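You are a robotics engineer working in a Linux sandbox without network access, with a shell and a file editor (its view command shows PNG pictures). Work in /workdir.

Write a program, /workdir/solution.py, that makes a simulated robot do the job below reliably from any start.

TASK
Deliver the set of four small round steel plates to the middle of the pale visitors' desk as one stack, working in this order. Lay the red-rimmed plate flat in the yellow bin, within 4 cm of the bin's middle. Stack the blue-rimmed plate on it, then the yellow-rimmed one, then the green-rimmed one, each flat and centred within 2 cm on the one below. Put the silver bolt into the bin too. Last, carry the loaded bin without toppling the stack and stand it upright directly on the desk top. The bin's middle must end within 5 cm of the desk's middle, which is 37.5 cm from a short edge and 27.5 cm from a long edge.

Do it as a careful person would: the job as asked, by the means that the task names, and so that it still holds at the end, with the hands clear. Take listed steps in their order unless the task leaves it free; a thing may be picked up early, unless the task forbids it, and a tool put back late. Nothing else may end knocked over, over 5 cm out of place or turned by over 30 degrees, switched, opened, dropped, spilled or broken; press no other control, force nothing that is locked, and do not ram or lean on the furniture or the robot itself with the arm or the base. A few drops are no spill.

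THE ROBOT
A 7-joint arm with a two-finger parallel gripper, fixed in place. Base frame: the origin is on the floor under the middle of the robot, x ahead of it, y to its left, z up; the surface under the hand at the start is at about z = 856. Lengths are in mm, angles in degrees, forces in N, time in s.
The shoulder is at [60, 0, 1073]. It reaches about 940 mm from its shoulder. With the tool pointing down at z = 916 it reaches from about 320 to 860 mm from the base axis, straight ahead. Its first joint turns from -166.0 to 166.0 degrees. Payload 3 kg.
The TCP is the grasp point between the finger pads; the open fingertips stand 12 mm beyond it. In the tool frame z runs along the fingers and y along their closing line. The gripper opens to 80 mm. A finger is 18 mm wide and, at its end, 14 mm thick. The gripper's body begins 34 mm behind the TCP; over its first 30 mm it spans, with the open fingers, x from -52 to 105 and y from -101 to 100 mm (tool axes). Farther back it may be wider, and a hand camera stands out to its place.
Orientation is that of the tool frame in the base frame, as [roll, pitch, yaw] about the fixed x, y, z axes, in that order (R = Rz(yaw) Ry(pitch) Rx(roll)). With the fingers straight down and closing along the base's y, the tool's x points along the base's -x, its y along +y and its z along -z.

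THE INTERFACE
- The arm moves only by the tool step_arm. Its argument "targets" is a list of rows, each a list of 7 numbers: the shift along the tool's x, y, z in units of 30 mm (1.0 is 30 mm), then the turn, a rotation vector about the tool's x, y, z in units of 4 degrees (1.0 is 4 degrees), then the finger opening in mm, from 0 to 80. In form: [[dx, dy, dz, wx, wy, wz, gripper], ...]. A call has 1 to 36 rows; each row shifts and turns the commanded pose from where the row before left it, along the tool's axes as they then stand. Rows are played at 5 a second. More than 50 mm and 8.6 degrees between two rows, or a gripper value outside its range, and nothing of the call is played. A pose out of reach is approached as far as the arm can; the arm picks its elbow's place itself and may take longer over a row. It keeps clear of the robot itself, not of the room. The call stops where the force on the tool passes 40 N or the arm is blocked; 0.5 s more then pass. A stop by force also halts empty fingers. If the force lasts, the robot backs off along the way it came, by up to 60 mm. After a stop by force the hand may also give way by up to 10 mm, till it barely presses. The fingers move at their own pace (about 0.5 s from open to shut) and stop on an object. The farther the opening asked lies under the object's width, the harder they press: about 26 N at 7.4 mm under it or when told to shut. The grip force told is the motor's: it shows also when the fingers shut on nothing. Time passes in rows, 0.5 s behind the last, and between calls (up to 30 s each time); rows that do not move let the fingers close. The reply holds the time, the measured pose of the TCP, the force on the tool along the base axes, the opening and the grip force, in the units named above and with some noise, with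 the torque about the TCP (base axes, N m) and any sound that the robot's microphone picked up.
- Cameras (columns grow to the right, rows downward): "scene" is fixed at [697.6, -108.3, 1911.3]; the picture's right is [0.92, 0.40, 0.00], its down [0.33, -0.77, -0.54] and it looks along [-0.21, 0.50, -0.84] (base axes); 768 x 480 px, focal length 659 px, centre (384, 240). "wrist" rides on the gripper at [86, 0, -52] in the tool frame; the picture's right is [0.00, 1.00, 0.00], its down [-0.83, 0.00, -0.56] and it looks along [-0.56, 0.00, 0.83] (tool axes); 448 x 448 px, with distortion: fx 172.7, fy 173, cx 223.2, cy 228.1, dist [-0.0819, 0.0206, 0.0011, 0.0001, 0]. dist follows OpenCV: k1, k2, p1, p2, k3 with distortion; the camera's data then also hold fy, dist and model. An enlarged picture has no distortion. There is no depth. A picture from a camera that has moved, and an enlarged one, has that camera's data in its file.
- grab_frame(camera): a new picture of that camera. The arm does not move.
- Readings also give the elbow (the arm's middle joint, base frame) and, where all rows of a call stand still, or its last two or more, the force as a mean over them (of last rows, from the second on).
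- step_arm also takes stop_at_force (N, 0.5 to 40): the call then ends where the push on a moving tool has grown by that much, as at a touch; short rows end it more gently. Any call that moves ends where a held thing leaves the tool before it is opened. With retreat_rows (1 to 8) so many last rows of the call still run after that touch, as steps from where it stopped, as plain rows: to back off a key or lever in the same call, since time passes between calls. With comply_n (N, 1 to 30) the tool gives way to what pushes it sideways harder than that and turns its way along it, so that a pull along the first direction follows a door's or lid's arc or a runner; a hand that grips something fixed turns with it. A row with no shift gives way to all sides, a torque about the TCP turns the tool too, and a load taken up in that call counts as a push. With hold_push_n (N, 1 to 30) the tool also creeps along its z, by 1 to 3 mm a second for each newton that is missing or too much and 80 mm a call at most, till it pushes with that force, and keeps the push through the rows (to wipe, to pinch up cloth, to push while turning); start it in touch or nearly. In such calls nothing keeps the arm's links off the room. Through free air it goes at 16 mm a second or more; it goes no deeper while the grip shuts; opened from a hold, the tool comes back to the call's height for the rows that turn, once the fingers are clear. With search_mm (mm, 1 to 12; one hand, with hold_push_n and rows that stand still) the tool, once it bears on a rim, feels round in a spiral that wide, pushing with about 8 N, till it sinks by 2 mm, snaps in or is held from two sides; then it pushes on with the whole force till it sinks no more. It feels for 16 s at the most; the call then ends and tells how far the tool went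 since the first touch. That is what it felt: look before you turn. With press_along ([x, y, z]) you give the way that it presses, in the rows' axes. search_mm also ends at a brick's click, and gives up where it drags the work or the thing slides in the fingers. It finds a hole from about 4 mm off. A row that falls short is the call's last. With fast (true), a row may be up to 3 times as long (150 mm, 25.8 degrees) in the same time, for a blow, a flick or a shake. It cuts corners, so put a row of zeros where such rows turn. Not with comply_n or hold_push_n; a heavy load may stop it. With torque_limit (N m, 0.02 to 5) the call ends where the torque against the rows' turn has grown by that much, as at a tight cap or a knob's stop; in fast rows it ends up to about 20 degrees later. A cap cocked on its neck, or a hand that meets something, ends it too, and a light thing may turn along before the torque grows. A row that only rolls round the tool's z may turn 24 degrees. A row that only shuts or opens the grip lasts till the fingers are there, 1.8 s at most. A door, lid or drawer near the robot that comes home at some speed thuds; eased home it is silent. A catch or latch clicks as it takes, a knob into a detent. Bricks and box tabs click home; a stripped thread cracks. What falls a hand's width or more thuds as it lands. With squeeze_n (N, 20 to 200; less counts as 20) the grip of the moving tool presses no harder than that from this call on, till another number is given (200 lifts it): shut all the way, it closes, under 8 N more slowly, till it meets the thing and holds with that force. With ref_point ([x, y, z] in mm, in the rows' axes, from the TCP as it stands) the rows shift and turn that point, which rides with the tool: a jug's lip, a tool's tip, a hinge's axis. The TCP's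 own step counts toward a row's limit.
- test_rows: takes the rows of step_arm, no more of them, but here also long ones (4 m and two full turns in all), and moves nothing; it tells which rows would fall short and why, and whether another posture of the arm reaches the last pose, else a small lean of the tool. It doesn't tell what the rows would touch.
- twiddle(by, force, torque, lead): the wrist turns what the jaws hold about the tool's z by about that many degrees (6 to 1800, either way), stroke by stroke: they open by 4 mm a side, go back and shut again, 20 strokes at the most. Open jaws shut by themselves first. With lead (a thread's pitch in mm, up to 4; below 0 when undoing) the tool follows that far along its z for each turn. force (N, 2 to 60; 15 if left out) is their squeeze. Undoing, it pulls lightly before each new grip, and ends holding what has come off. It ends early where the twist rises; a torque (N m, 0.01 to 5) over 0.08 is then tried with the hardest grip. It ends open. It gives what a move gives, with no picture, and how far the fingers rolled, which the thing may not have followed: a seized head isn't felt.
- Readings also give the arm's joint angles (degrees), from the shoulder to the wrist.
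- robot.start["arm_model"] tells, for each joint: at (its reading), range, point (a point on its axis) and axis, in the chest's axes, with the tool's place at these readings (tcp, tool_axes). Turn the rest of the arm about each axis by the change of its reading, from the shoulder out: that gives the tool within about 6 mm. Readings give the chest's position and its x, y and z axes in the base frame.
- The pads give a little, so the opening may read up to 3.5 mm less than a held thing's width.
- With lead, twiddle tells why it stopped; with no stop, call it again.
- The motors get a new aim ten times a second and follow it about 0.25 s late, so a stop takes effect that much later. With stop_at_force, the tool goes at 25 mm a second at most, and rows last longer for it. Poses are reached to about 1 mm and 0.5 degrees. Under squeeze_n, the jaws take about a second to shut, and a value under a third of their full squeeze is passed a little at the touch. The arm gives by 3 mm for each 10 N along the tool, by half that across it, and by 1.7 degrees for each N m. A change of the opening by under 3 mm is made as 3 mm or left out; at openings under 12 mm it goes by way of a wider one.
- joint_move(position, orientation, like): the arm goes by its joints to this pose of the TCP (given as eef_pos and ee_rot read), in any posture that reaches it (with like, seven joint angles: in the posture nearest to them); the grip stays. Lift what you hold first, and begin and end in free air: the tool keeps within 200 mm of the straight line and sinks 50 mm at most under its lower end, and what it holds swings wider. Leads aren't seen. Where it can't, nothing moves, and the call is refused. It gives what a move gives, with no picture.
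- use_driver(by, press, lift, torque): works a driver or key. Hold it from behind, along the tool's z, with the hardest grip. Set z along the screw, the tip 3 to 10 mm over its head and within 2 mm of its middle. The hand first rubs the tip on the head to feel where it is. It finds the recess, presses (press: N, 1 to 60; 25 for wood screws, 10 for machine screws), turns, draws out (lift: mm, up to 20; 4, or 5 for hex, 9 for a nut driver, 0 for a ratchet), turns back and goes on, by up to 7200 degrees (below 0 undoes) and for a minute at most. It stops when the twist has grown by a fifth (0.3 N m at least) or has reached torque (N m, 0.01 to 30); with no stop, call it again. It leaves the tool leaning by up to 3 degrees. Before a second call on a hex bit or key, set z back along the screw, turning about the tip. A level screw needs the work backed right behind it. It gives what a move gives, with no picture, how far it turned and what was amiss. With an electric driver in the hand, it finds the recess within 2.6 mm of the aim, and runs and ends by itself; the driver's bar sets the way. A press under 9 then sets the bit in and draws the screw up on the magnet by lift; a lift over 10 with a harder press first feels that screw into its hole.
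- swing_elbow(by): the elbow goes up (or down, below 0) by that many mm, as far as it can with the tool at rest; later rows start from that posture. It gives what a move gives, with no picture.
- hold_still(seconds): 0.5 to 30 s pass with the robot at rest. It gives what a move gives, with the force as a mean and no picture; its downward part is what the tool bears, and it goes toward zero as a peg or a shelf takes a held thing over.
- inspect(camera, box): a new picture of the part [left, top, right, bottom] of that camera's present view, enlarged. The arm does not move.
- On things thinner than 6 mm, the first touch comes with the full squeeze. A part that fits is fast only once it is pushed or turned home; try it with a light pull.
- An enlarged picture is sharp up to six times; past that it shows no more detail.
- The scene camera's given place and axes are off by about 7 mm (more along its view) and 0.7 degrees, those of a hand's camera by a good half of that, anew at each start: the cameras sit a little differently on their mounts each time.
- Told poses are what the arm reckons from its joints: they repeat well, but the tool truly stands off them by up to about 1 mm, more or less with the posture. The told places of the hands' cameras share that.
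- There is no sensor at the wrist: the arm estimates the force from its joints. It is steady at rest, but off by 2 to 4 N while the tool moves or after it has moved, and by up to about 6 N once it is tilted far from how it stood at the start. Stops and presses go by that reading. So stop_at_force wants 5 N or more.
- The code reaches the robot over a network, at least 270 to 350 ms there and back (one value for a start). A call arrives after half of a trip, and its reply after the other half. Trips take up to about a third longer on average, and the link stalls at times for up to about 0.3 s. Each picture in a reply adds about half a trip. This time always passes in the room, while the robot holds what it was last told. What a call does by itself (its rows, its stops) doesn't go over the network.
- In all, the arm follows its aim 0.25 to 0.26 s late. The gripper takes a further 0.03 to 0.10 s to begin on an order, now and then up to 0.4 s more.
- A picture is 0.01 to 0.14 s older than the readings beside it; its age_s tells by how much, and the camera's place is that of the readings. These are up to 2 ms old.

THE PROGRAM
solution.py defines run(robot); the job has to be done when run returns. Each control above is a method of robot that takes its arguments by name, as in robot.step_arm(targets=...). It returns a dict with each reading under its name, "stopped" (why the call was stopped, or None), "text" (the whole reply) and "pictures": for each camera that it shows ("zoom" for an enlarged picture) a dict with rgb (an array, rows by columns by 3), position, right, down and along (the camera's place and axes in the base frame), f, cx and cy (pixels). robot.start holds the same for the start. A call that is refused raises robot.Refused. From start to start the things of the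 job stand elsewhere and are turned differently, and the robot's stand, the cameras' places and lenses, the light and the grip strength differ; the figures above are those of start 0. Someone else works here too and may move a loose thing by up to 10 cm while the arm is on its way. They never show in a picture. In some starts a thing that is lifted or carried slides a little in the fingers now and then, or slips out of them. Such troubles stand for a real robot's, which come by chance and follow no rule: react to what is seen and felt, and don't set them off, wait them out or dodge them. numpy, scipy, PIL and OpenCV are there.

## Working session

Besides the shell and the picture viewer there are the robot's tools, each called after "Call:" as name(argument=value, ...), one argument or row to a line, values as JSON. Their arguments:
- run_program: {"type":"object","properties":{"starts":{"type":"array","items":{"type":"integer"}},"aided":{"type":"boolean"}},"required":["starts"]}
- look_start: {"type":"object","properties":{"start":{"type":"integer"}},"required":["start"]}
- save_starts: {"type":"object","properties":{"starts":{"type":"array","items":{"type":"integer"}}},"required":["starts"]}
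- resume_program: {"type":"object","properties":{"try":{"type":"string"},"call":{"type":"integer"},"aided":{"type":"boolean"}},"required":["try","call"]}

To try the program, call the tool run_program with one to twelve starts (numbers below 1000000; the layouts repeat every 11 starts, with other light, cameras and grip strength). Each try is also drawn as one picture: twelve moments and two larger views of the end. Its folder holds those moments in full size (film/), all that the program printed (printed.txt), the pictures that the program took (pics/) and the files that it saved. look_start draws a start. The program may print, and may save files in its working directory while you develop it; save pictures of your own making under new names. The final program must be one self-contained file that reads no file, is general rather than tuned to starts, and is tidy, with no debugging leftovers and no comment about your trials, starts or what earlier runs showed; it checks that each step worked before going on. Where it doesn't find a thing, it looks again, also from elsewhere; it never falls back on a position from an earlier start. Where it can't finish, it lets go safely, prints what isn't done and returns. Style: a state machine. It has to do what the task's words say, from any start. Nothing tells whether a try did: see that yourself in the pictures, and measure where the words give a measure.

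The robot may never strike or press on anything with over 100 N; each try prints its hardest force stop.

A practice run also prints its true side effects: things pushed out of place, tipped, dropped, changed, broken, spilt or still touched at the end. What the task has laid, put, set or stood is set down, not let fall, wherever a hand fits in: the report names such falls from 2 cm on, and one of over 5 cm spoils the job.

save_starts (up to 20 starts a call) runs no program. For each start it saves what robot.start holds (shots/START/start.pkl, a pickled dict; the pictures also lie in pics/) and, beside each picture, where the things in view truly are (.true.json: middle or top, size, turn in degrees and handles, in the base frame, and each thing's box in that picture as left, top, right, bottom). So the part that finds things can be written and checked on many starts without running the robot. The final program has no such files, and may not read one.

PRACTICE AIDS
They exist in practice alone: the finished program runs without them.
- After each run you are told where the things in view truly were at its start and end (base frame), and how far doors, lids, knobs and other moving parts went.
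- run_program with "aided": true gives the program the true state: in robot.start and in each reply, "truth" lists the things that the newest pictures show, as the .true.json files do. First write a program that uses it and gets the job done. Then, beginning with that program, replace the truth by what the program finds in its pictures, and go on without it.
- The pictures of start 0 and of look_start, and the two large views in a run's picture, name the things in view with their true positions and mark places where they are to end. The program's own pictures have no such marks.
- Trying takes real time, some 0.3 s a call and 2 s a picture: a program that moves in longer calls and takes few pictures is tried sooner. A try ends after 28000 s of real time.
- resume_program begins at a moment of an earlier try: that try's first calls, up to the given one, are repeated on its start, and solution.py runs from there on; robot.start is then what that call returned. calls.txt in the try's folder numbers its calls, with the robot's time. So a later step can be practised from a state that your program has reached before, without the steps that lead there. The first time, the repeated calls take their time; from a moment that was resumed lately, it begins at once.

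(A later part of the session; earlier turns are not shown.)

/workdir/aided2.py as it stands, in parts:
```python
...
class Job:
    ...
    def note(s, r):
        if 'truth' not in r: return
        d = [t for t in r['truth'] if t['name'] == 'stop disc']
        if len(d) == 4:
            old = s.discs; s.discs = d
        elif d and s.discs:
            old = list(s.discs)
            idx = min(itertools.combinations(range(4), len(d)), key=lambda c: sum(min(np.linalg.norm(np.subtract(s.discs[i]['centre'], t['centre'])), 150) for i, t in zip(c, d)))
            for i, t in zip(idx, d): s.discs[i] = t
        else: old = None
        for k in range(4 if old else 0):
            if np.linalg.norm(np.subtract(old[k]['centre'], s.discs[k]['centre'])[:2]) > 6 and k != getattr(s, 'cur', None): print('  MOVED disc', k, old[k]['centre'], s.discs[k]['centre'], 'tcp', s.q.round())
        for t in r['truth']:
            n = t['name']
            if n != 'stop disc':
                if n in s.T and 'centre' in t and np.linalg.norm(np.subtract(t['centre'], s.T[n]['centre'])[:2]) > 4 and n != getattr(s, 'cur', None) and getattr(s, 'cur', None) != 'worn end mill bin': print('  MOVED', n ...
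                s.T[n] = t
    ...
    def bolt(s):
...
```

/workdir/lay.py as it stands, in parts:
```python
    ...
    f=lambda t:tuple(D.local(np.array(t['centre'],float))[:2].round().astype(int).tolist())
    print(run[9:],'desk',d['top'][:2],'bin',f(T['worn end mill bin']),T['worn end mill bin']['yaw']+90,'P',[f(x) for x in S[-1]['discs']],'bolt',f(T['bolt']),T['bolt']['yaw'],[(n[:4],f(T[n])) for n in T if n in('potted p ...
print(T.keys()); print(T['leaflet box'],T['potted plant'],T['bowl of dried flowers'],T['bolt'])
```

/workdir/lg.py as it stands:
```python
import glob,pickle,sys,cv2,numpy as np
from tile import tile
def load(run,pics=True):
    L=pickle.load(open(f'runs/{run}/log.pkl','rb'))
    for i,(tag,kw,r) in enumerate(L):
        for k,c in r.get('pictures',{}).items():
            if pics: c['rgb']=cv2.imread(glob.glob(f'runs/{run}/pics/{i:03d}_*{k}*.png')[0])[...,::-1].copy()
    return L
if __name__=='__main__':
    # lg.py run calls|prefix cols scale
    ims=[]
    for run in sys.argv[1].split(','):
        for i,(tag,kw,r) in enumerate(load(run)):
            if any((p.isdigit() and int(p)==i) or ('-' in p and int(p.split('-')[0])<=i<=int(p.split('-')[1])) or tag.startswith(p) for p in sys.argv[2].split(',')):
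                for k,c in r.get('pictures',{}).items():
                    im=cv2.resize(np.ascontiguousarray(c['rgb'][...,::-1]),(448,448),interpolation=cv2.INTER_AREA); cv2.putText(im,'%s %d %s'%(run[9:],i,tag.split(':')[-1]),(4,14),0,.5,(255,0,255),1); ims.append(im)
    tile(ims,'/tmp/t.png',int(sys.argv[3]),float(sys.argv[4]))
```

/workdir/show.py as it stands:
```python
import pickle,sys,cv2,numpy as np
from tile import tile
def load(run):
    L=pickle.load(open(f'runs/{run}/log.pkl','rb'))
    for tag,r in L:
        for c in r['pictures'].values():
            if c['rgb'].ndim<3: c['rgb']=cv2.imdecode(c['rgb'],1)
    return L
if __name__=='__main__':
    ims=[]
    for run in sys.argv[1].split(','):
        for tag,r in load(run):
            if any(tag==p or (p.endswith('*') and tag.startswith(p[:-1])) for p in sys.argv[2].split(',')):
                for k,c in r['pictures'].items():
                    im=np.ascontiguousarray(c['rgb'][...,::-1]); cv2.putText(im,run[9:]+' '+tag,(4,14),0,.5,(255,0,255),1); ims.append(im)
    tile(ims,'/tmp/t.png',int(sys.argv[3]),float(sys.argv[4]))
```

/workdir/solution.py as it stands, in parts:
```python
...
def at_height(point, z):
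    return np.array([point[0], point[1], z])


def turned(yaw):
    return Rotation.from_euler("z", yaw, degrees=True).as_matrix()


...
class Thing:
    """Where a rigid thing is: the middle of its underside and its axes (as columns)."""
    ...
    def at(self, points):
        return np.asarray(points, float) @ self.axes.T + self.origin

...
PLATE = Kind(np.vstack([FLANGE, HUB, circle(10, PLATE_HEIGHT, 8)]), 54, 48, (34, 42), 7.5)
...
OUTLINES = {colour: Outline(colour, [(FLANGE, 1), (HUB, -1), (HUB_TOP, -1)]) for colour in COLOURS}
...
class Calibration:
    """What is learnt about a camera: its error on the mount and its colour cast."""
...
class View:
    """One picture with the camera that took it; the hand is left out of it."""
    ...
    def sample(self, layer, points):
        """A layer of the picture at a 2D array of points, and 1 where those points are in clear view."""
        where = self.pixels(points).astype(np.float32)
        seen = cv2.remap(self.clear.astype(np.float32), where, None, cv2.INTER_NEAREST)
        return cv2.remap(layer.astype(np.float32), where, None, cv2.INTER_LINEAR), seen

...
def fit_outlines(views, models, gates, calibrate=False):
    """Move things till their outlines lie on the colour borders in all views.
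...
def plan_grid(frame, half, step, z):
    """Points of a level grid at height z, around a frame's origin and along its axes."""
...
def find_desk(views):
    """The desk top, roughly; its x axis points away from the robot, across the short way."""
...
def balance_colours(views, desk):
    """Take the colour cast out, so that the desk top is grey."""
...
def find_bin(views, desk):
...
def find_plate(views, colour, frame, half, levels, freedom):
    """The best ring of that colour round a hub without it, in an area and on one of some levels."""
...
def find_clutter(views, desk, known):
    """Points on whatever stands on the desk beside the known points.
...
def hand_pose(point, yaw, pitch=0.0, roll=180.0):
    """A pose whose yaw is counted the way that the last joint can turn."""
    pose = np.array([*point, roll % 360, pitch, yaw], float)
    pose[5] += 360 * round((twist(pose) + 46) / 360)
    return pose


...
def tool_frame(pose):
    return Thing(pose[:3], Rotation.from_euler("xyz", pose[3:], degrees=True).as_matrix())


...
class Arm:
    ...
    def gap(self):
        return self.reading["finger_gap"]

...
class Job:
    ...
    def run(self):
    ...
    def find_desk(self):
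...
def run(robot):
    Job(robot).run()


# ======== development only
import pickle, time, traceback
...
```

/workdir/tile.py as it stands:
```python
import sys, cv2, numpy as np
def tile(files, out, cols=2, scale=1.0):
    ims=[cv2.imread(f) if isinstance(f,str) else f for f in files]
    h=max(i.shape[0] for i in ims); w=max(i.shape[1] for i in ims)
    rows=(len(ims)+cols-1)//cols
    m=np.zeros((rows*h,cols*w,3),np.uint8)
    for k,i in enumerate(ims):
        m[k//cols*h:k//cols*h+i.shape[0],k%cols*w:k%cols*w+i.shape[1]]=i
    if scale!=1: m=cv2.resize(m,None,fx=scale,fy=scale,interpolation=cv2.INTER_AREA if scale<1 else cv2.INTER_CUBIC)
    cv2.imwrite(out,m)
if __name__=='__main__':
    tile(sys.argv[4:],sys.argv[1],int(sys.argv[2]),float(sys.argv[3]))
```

```bash
cd /workdir; cat > replay.py <<'E'
import sys,numpy as np,cv2,importlib.util
from lg import load
from tile import tile
np.set_printoptions(suppress=True,linewidth=200,precision=1)
class Stop(BaseException): pass
def module(path):
    src=open(path).read().split('# ======== development only')[0]
    import types; m=types.ModuleType('m'); sys.modules['m']=m; exec(compile(src,path,'exec'),m.__dict__); return m
class Fake:
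    class Refused(Exception): pass
    def __init__(s,L,n): s.L=L; s.i=0; s.n=n; s.start=L[0][2]
    def __getattr__(s,name):
        def call(**kw):
            if s.i>=s.n or s.i+1>=len(s.L): raise Stop
            s.i+=1; assert s.L[s.i][0].startswith(name+':'),(s.i,name,s.L[s.i][0]); return s.L[s.i][2]
        return call
def replay(run,n,path=None):
    """the job as it stood after call n"""
    m=module(path or f'runs/{run}/solution.py'); L=load(run); job=m.Job(Fake(L,n)); m.print=lambda *a:0
    try: job.run()
    except Stop: pass
    return m,job,L
def view_at(job,L,i,m):
    r=[x[2] for x in L[:i+1] if 'eef_pos' in x[2]][-1]; ro,p,y=r['ee_rot']
    return m.View(list(L[i][2]['pictures'].values())[-1],job.arm.calibration,m.tool_frame(m.hand_pose(r['eef_pos'],y,p,ro)),r['finger_gap'])
def truth(L,i,name): return [t for t in L[i][2]['truth'] if t['name']==name]
E
echo ==1; grep -E "bolt|TROUBLE" runs/012_start1/notes.txt | cut -c1-150 | head -42; echo ==10; grep -A32 "set_down red" runs/012_start10/notes.txt | cut -c1-130| head -36; echo ==3;  grep -E "bolt|TROUBLE" runs/012_start3/notes.txt | cut -c1-130 | head -14; echo ==7; grep -B1 -A6 TROUBLE runs/012_start7/notes.txt | cut -c1-220
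```

```text
==1
    bolt_guesses [[340.0, 213.0, 856.0], [495.0, 762.0, 856.0], [694.0, 613.0, 856.0]]
    fit_bolt ([341.5, 180.5, 856.0], 117, 0.0)
 166.6 call 101 approach bolt pose [616, 311, 1056, 180, 0, 224] gap 80.1
    fit_bolt None
  TROUBLE it isn't where it was at [342, 180, 1055, 180, 0, 297]
 170.9 call 104 recover bolt pose [342, 180, 1055, 180, 0, 297] gap 80.1
 170.9 call 104 search bolt pose [342, 180, 1055, 180, 0, 297] gap 80.1
    bolt_guesses [[232.0, 88.0, 856.0], [346.0, 155.0, 856.0], [286.0, 186.0, 856.0]]
  TROUBLE the arm fell short of its aim at [210, 79, 1056, 180, 0, 217]
 193.4 call 114 recover bolt pose [210, 79, 1056, 180, 0, 217] gap 80.1
 193.4 call 114 search bolt pose [210, 79, 1056, 180, 0, 217] gap 80.1
  TROUBLE the arm fell short of its aim at [227, 100, 1055, 180, 0, 206]
 194.7 call 115 recover bolt pose [227, 100, 1055, 180, 0, 206] gap 80.1
 194.7 call 115 search bolt pose [227, 100, 1055, 180, 0, 206] gap 80.1
    bolt_guesses [[230.0, 90.0, 856.0], [343.0, 161.0, 856.0], [289.0, 185.0, 856.0]]
  TROUBLE the arm fell short of its aim at [208, 81, 1055, 180, 0, 217]
 213.9 call 125 recover bolt pose [208, 81, 1055, 180, 0, 217] gap 80.1
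 213.9 call 125 search bolt pose [208, 81, 1055, 180, 0, 217] gap 80.1
  TROUBLE the arm fell short of its aim at [220, 94, 1055, 180, 0, 209]
 215.1 call 126 recover bolt pose [220, 94, 1055, 180, 0, 209] gap 80.1
 215.1 call 126 search bolt pose [220, 94, 1055, 180, 0, 209] gap 80.1
    bolt_guesses [[232.0, 88.0, 856.0], [287.0, 183.0, 856.0], [343.0, 161.0, 856.0]]
    fit_bolt None
    fit_bolt None
    fit_bolt None
    fit_bolt ([310.5, 135.1, 856.0], 168, 0.0)
 250.4 call 147 inspect bolt pose [320, 172, 1056, 180, 0, 339] gap 80.1
 262.2 call 153 decide bolt pose [617, 309, 1055, 180, 0, 225] gap 80.1
 262.2 call 153 approach bolt pose [617, 309, 1055, 180, 0, 225] gap 80.1
  TROUBLE there is no room for the hand at [617, 309, 1055, 180, 0, 225]
 262.2 call 153 recover bolt pose [617, 309, 1055, 180, 0, 225] gap 80.1
 262.2 call 153 search bolt pose [617, 309, 1055, 180, 0, 225] gap 80.1
    bolt_guesses [[345.0, 130.0, 856.0], [423.0, 37.0, 856.0], [293.0, 16.0, 856.0]]
    fit_bolt None
    fit_bolt None
    fit_bolt ([396.0, 70.1, 856.0], 117, 0.0)
 295.1 call 171 inspect bolt pose [387, 33, 1056, 180, 0, 186] gap 80.1
 303.4 call 177 decide bolt pose [617, 309, 1056, 180, 0, 225] gap 80.1
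 303.4 call 177 approach bolt pose [617, 309, 1056, 180, 0, 225] gap 80.1
    fit_bolt None
  TROUBLE it isn't where it was at [396, 70, 1057, 180, 0, 297]
 307.6 call 180 recover bolt pose [396, 70, 1057, 180, 0, 297] gap 80.1
==10
  51.7 call 26 set_down red pose [561, 541, 900, 180, 12, 335] gap 39.1
  55.1 call 28 decide red pose [562, 542, 877, 180, 12, 335] gap 47.9
  55.1 call 28 approach red pose [562, 542, 877, 180, 12, 335] gap 47.9
    fit_plate ('red', 1, ([561.9, 541.6, 856.0], -25, 0.0), 70)
    fit_plate ('red', 1, ([562.1, 541.5, 856.0], -25, 0.0), 62)
    fit_plate ('red', 1, ([562.3, 541.5, 856.0], -25, 0.0), 48)
  67.7 call 35 grip red pose [562, 542, 888, 180, 0, 135] gap 54.0
  71.9 call 37 carry red pose [562, 542, 877, 180, 0, 135] gap 36.5
  78.7 call 38 set_down red pose [643, 332, 914, 180, 0, 135] gap 36.5
  TROUBLE stopped in row 1: the held thing left the tool; the commanded pose is now the measured one at [644, 332, 914, 180, 0, 13
  79.5 call 39 recover red pose [644, 332, 914, 180, 0, 135] gap 0.0
  82.7 call 41 search red pose [644, 331, 1056, 180, 0, 135] gap 12.2
    fit_plate ('red', 3, ([643.2, 331.1, 878.5], 0, 0.5), 154)
    fit_plate ('red', 3, ([640.0, 286.5, 892.0], 2, 26.0), 21)
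    fit_plate ('red', 3, ([667.7, 309.4, 843.6], 10, 35.0), 31)
    fit_plate ('red', 3, ([643.2, 331.1, 878.8], 0, 0.7), 197)
 112.8 call 59 inspect red pose [677, 339, 1056, 180, 0, 374] gap 80.2
    fit_bin (2, ([672.4, 337.2, 872.8], 45, 0.7), 818)
 125.3 call 65 decide red pose [620, 308, 1056, 180, 0, 225] gap 80.2
 125.3 call 65 approach red pose [620, 308, 1056, 180, 0, 225] gap 80.2
    fit_plate ('red', 1, ([642.9, 331.4, 879.0], 0, 0.0), 61)
    fit_plate ('red', 1, ([643.3, 331.6, 879.0], 0, 0.0), 54)
    fit_plate ('red', 1, ([643.3, 331.6, 879.0], 0, 0.0), 0)
  TROUBLE it isn't where it was at [644, 332, 913, 180, 0, 134]
 134.3 call 71 recover red pose [644, 332, 913, 180, 0, 134] gap 54.0
 136.8 call 72 search red pose [642, 331, 1056, 180, 0, 134] gap 54.0
    fit_plate ('red', 3, ([643.2, 331.3, 878.5], 0, 0.9), 154)
    fit_plate ('red', 3, ([635.7, 287.1, 891.5], -3, 21.4), 19)
    fit_plate ('red', 3, ([667.3, 309.4, 845.9], 12, 44.6), 27)
    fit_plate ('red', 3, ([643.2, 331.3, 878.5], 0, 0.7), 195)
 166.4 call 90 inspect red pose [678, 340, 1056, 180, 0, 375] gap 80.2
    fit_bin (2, ([672.0, 337.4, 872.9], 45, 0.5), 799)
 179.2 call 96 decide red pose [620, 308, 1055, 180, 0, 226] gap 80.2
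 179.2 call 96 approach red pose [620, 308, 1055, 180, 0, 226] gap 80.2
    fit_plate ('red', 1, ([643.2, 331.6, 879.0], 0, 0.0), 60)
    fit_plate ('red', 1, ([643.4, 331.4, 879.0], 0, 0.0), 55)
==3
    bolt_guesses [[607.0, 419.0, 856.0], [532.0, 792.0, 856.0], [558.0, 738.0, 856.0]]
    fit_bolt ([601.6, 412.5, 856.0], 45, 0.0)
 164.1 call 96 approach bolt pose [700, 299, 1056, 180, 0, 225] gap 79.7
    fit_bolt ([603.7, 414.6, 856.0], 51, 0.0)
    fit_bolt ([604.4, 414.6, 856.0], 48, 0.0)
    fit_bolt ([604.4, 414.6, 856.0], 45, 0.0)
 177.9 call 105 grip bolt pose [605, 415, 886, 180, -25, 363] gap 39.7
  TROUBLE stopped in row 4: the force on the tool changed by as much as was asked; the commanded pose now lies on the row's line, 
 181.2 call 106 recover bolt pose [604, 415, 880, 180, -25, 363] gap 39.7
 183.3 call 107 search bolt pose [604, 414, 1056, 180, -25, 363] gap 39.7
    bolt_guesses [[608.0, 418.0, 856.0], [626.0, 443.0, 856.0], [589.0, 395.0, 856.0]]
    fit_bolt ([602.4, 412.5, 856.0], 48, 0.0)
 206.9 call 119 inspect bolt pose [580, 396, 1056, 180, 0, 217] gap 79.7
 215.8 call 125 decide bolt pose [700, 299, 1056, 180, 0, 225] gap 79.7
==7
 172.6 call 101 set_down bolt pose [640, 217, 970, 180, 0, 314] gap 8.4
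  TROUBLE stopped in row 6: the force on the tool changed by as much as was asked; the commanded pose now lies on the row's line, as far along as the tool got at [641, 217, 956, 180, 0, 314]
 174.6 call 102 recover bolt pose [641, 217, 956, 180, 0, 314] gap 8.4
 174.6 call 102 carry bolt pose [641, 217, 956, 180, 0, 314] gap 8.4
 179.8 call 103 set_down bolt pose [436, 396, 882, 180, 0, 314] gap 8.4
 182.7 call 105 decide bolt pose [438, 394, 869, 180, 0, 314] gap 16.4
 182.7 call 105 approach bolt pose [438, 394, 869, 180, 0, 314] gap 16.4
    fit_bolt ([442.3, 388.6, 856.0], 132, 0.0)
```

```bash
cd /workdir; cat > t7.py <<'E'
from replay import *
ims=[]
def add(L,i,txt):
    im=cv2.resize(np.ascontiguousarray(list(L[i][2]['pictures'].values())[-1]['rgb'][...,::-1]),(448,448),interpolation=cv2.INTER_AREA); cv2.putText(im,txt,(4,14),0,.5,(255,0,255),1); ims.append(im)
L=load('012_start10'); add(L,69,'10:69'); add(L,71,'10:71')
L=load('012_start1'); add(L,11,'1:11'); add(L,104,'1:104')
L=load('012_start3'); add(L,104,'3:104'); add(L,105,'3:105'); print(L[106][2]['text'][:500]); print(truth(L,105,'bolt'),truth(L,110,'bolt'))
L=load('012_start7'); print(L[101][2]['force'],L[102][2]['text'][:420]); print([ (i,truth(L,i,'bolt')[0]['centre']) for i in (98,99,100,101,102,103) if truth(L,i,'bolt')], L[100][2]['eef_pos']); print(truth(L,102,'worn end mill bin'),truth(L,102,'stop disc'))
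tile(ims,'/tmp/t.png',3,.9)
E
python t7.py; grep -E "bolt" runs/012_start6/notes.txt | cut -c1-130 | (head -5; tail -22 | head -14); grep -E "bolt" runs/012_start8/notes.txt | cut -c1-130 | head -3
```

```text
    bolt_guesses [[452.0, 736.0, 856.0], [242.0, 305.0, 856.0], [688.0, 532.0, 856.0]]
    fit_bolt None
    fit_bolt ([479.6, 752.0, 856.0], 117, 0.0)
 164.5 call 99 approach bolt pose [579, 227, 1056, 180, 0, 225] gap 80.0
 164.5 call 99 recover bolt pose [579, 227, 1056, 180, 0, 225] gap 80.0
    bolt_guesses [[527.0, 728.0, 856.0], [708.0, 566.0, 856.0], [557.0, 667.0, 856.0]]
    fit_bolt None
    fit_bolt ([556.8, 760.8, 856.0], 120, 0.0)Traceback (most recent call last):
  File "/workdir/t7.py", line 5, in <module>
    L=load('012_start10'); add(L,69,'10:69'); add(L,71,'10:71')
  File "/workdir/lg.py", line 4, in load
    L=pickle.load(open(f'runs/{run}/log.pkl','rb'))
                  ~~~~^^^^^^^^^^^^^^^^^^^^^^^^^^^^
FileNotFoundError: [Errno 2] No such file or directory: 'runs/012_start10/log.pkl'
```

View /tmp/t.png

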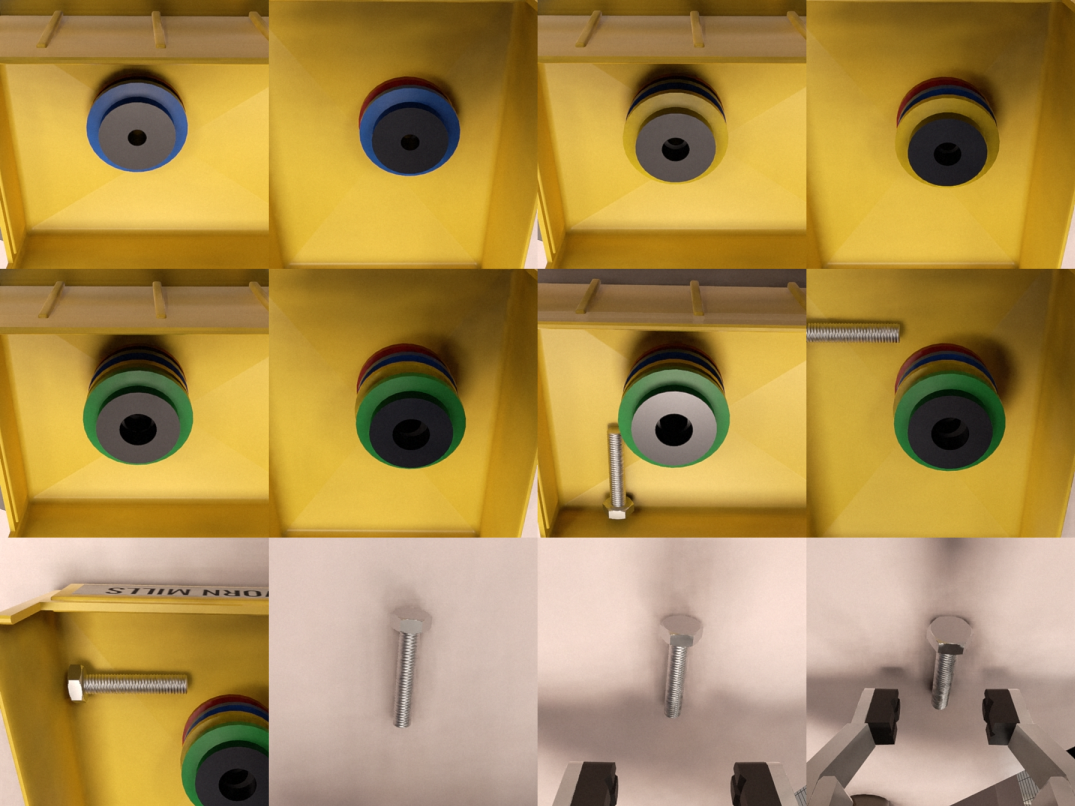

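```bash
cd /workdir; ls -la runs/012_start10 runs/012_start4 | grep -v '^d'; du -sh runs/012_start*/pics; tail -8 harness.py; ls runs/012_start*/log.pkl
```

```text
runs/012_start10:
total 1496
-rw-r--r--  1 agent agent    7883 Jan  1  1970 calls.txt
-rw-r--r--  1 agent agent 1405625 Jan  1  1970 film.png
-rw-r--r--  1 agent agent   12409 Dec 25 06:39 notes.txt
-rw-r--r--  1 agent agent     856 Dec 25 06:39 printed.txt
-rw-r--r--  1 agent agent   57345 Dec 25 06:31 solution.py

runs/012_start4:
total 1496
-rw-r--r--  1 agent agent    2973 Jan  1  1970 calls.txt
-rw-r--r--  1 agent agent 1436921 Jan  1  1970 film.png
-rw-r--r--  1 agent agent    7341 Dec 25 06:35 notes.txt
-rw-r--r--  1 agent agent      56 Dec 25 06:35 printed.txt
-rw-r--r--  1 agent agent   57345 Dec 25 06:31 solution.py
51M	runs/012_start1/pics
61M	runs/012_start10/pics
19M	runs/012_start2/pics
27M	runs/012_start3/pics
19M	runs/012_start4/pics
24M	runs/012_start5/pics
48M	runs/012_start6/pics
21M	runs/012_start7/pics
44M	runs/012_start8/pics
15M	runs/012_start9/pics
    try: job.run(); print(round(job.arm.reading['time']), 's', *seq[1:])
    except Exception: print(traceback.format_exc()[-900:])
    finally:
        open('notes.txt', 'w').write('\n'.join(NOTES))
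        if not hasattr(robot, 'replay'):
            for tag, kw, r in LOG:
                for c in r.get('pictures', {}).values(): c['rgb'] = None
            pickle.dump(LOG, open('log.pkl', 'wb'))ls: cannot access 'runs/012_start*/log.pkl': No such file or directory
```

```bash
cd /workdir; sed -i "s/if not hasattr(robot, 'replay'):/if True:/" harness.py; cat > pp.py <<'E'
import sys,glob,cv2
from tile import tile
ims=[]
for a in sys.argv[3:]:
    run,calls=a.split(':')
    for c in calls.split(','):
        lo,hi=(c.split('-')*2)[:2]
        for f in sorted(glob.glob(f'runs/{run}/pics/*.png')):
            n=int(f.split('/')[-1].split('_')[0])
            if int(lo)<=n<=int(hi): im=cv2.resize(cv2.imread(f),(448,448),interpolation=cv2.INTER_AREA); cv2.putText(im,run[9:]+' '+f.split('/')[-1][:-4],(4,14),0,.5,(255,0,255),1); ims.append(im)
tile(ims,'/tmp/t.png',int(sys.argv[1]),float(sys.argv[2]))
E
ls runs/012_start10/pics | grep png | sed -n '40,52p' | tr '\n' ' '; ls runs/012_start1/pics | grep zoom | head -3;  cat runs/012_start1/pics/002_wrist.json | head -c 600
```

```text
097_wrist.png 098_zoom.png 101_wrist.png 102_zoom.png 105_wrist.png 106_zoom.png 108_wrist.png 109_zoom.png 112_wrist.png 113_zoom.png 115_wrist.png 117_zoom.png 119_wrist.png 014_zoom.json
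014_zoom.png
017_zoom.json
{"position": [316.1, 392.9, 1248.8], "right": [-0.4389, 0.8985, -0.0002], "down": [0.7437, 0.3633, 0.5613], "along": [0.5044, 0.2463, -0.8276], "f": 172.7, "cx": 223.2, "cy": 228.1, "fy": 173.0, "dist": [-0.0819, 0.0206, 0.0011, 0.0001, 0], "model": "radial", "age_s": 0.046}
```

```bash
cd /workdir; python - <<'E'
s=open('lg.py').read()
s=s.replace("    for i,(tag,kw,r) in enumerate(L):\n        for k,c in r.get('pictures',{}).items():\n            if pics: c['rgb']=cv2.imread(glob.glob(f'runs/{run}/pics/{i:03d}_*{k}*.png')[0])[...,::-1].copy()",
"    F=sorted(glob.glob(f'runs/{run}/pics/*.png'),key=lambda f:(int(f.split('/')[-1].split('_')[0]),f))\n    for i,(tag,kw,r) in enumerate(L):\n        for k,c in sorted(r.get('pictures',{}).items()):\n            f=F.pop(0); assert k in f,(k,f)\n            if pics: c['rgb']=cv2.imread(f)[...,::-1].copy()")
open('lg.py','w').write(s)
E
python - <<'E'
import glob,cv2
from tile import tile
def pic(run,call):
    C=[l.split()[-1] for l in open(f'runs/{run}/calls.txt')]; F=sorted(glob.glob(f'runs/{run}/pics/*.png'))
    n=sum(c!='step_arm' for c in C[:call]); im=cv2.resize(cv2.imread(F[1+n]),(448,448),interpolation=cv2.INTER_AREA); cv2.putText(im,f'{run} {call}',(4,14),0,.5,(255,0,255),1); return im
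tile([pic('012_start10',69),pic('012_start10',71),pic('012_start1',11),pic('012_start6',14),pic('012_start3',104),pic('012_start3',105),pic('012_start7',97),pic('012_start7',98)],'/tmp/t.png',4,.9)
E
grep -B8 -A1 "set_down bolt" runs/012_start7/notes.txt | cut -c1-120 | head -10
```

```text
    fit_plate ('green', 2, ([629.2, 274.8, 913.1], 135, 0.8), 131)
 147.6 call 89 decide green pose [607, 255, 1055, 180, 0, 224] gap 79.7
 147.6 call 89 approach bolt pose [607, 255, 1055, 180, 0, 224] gap 79.7
    fit_bolt ([481.2, 399.1, 856.0], 39, 0.0)
    fit_bolt ([480.5, 398.4, 856.0], 39, 0.0)
    fit_bolt ([477.0, 395.6, 856.0], 39, 0.0)
 160.7 call 98 grip bolt pose [480, 398, 884, 180, 0, 402] gap 39.7
 165.2 call 100 carry bolt pose [477, 396, 870, 180, 0, 402] gap 8.4
 172.6 call 101 set_down bolt pose [640, 217, 970, 180, 0, 314] gap 8.4
  TROUBLE stopped in row 6: the force on the tool changed by as much as was asked; the commanded pose now lies on the ro
```

View /tmp/t.png

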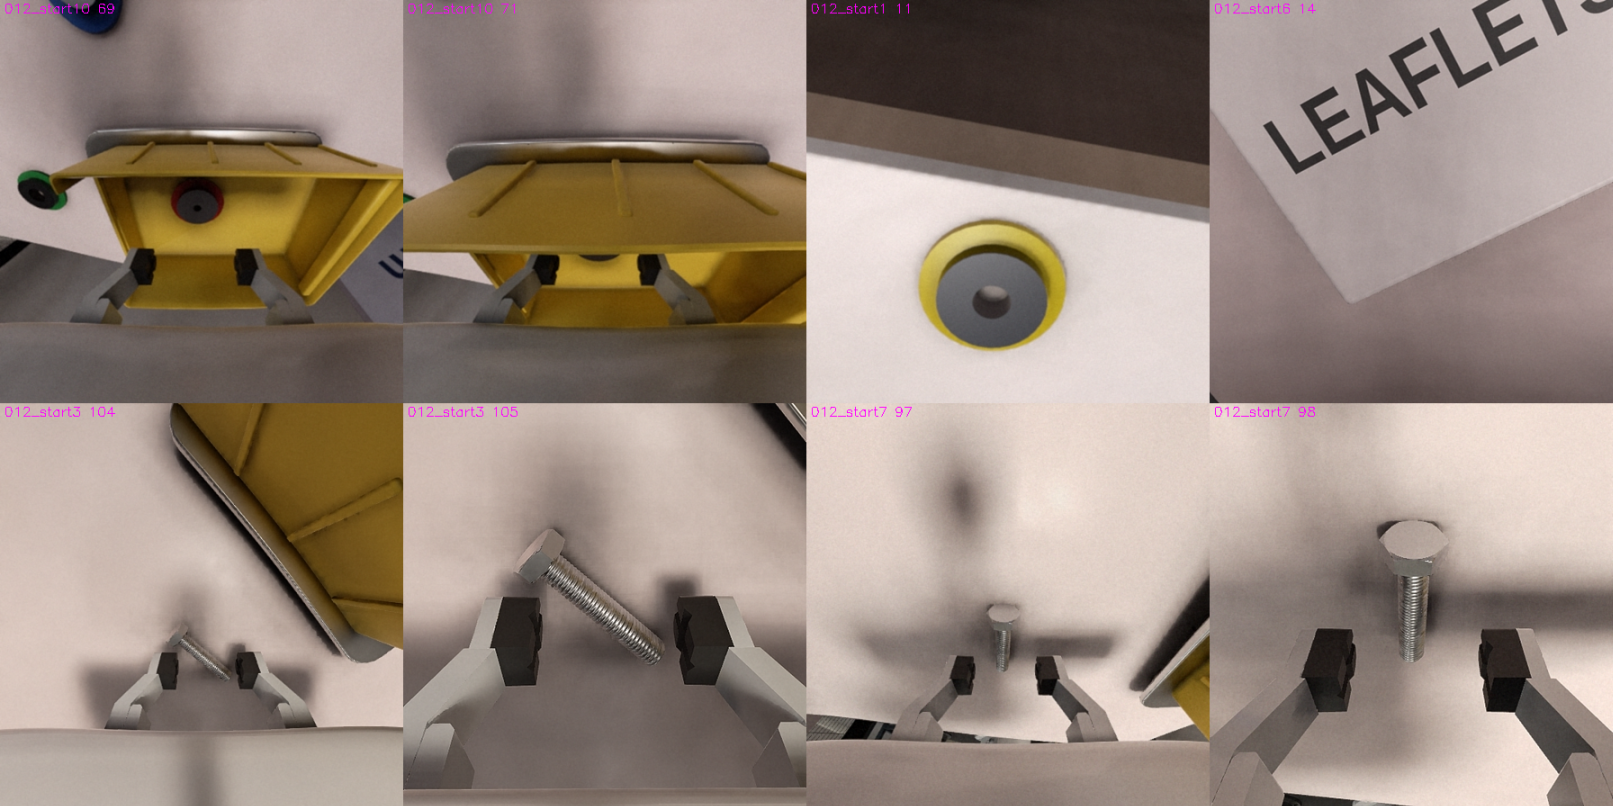

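```bash
cd /workdir; cat > boltdata.py <<'E'
# cache: plan-view crops of zooms, with truth
import sys,pickle,json,glob,numpy as np,cv2
from show import load
from replay import module
m=module('runs/012_start1/solution.py')
RUNS=sorted([r[5:] for r in glob.glob('runs/008*')+glob.glob('runs/010*')],key=lambda r:int(r.split('start')[1]))
def mk(r,cal):
    e=r['read']; ro,p,y=e['ee_rot']; return list(r['pictures'].values())[0],cal,m.tool_frame(m.hand_pose(e['eef_pos'],y,p,ro)),e['finger_gap']
out=[];surv=[]
for run in RUNS:
    L=load(run); cal=m.Calibration(); S=[r for t,r in L if t.startswith('survey')]; V=[m.View(*mk(r,cal)) for r in S]
    desk=m.find_desk(V); m.balance_colours(V,desk); m.fit_outlines(V,[(desk,m.OUTLINES['desk'],m.UPRIGHT)],(30,20,12,8,5))
    P={c:m.find_plate(V,c,desk,m.DESK_HALF,[856.],m.ON_LEVEL) for c in m.COLOURS}
    m.fit_outlines(V,[(desk,m.OUTLINES['desk'],m.UPRIGHT)]+[(p,m.OUTLINES[c],m.ON_LEVEL) for c,p in P.items()],(8,6,4,3,2,2),True)
    b=m.find_bin(V,desk); b=m.Thing(m.at_height(b.origin,875),m.turned(b.yaw)); known=np.vstack([b.at(m.BIN_POINTS),b.at(m.SCALE_POINTS)]+[p.at(m.PLATE.points) for p in P.values()])
    pack=lambda a:(a[0],a[1].mount,a[1].gains,a[2].origin,a[2].axes,a[3])
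    surv.append((run,[pack(mk(r,cal)) for r in S],desk.origin,desk.axes,known,m.find_clutter(V,desk,known),S[-1]['T']))
    for tag,r in L:
        if tag.endswith('zoom') and ('bolt' in tag or tag.startswith(('loaded','end'))): out.append((run[9:]+' '+tag,pack(mk(r,cal)),r['T']['bolt']))
pickle.dump((out,surv),open('/tmp/bolt.pkl','wb'))
E
python boltdata.py; cat > t8.py <<'E'
from replay import *
import pickle
m=module('solution.py'); out,surv=pickle.load(open('/tmp/bolt.pkl','rb'))
def un(p):
    c=m.Calibration(); c.mount,c.gains=p[1:3]; return m.View(p[0],c,m.Thing(p[3],p[4]),p[5])
if __name__=='__main__':
  ims=[]
  for tag,p,t in out:
    v=un(p); B=m.Thing(np.array(t['centre'],float),m.turned(t['yaw'])); g=m.plan_grid(B,(40,14),.2,t['centre'][2]-1)
    im=v.sample(v.picture['rgb'],g)[0]; grey=np.log(im.mean(2)+25)[130:320,50:90]; F=np.abs(np.fft.rfft((grey-grey.mean(0))*np.hanning(190)[:,None],1024,axis=0)).mean(1)/47; f=np.fft.rfftfreq(1024,.2); k=(F*(f>.35)).argmax()
    if 'hover' in tag or 'loaded' in tag: print(tag,round(1/f[k],2),round(F[k],3),round(v.focal/np.linalg.norm(B.origin-v.position),1),end=' | ')
    ims.append(np.ascontiguousarray(im.transpose(1,0,2)[...,::-1]).astype(np.uint8))
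  tile(ims[:48],'/tmp/t.png',6,.75)
E
python t8.py
```

```text
1 hoverbolt_zoom 1.51 0.045 3.1 | 1 hoverbolt_zoom 1.55 0.068 3.0 | 1 loaded_zoom 1.49 0.067 3.4 | 2 hoverbolt_zoom 1.47 0.153 2.8 | 2 hoverbolt_zoom 1.47 0.181 3.1 | 2 loaded_zoom 1.53 0.145 3.5 | 4 hoverbolt_zoom 1.53 0.18 3.2 | 4 hoverbolt_zoom 1.47 0.214 3.1 | 4 loaded_zoom 1.53 0.199 3.5 | 5 hoverbolt_zoom 1.48 0.077 3.0 | 5 loaded_zoom 1.53 0.132 3.4 | 6 hoverbolt_zoom 1.58 0.163 2.5 | 6 hoverbolt_zoom 1.56 0.156 3.0 | 6 loaded_zoom 1.49 0.135 3.5 | 7 hoverbolt_zoom 1.47 0.103 3.0 | 7 loaded_zoom 1.53 0.127 3.5 | 8 hoverbolt_zoom 1.49 0.063 3.2 | 8 hoverbolt_zoom 1.47 0.107 3.1 | 8 loaded_zoom 1.53 0.123 3.5 | 10 hoverbolt_zoom 1.47 0.136 3.0 | 10 loaded_zoom 1.53 0.118 3.4 | 11 hoverbolt_zoom 1.47 0.122 3.1 | 11 loaded_zoom 1.53 0.138 3.5 | 12 hoverbolt_zoom 1.49 0.069 3.1 | 12 hoverbolt_zoom 1.55 0.109 3.0 | 12 loaded_zoom 1.49 0.095 3.4 | 13 hoverbolt_zoom 1.47 0.132 2.7 | 13 hoverbolt_zoom 1.47 0.138 3.0 | 13 loaded_zoom 1.53 0.139 3.4 | 14 hoverbolt_zoom 1.53 0.159 3.1 | 
```

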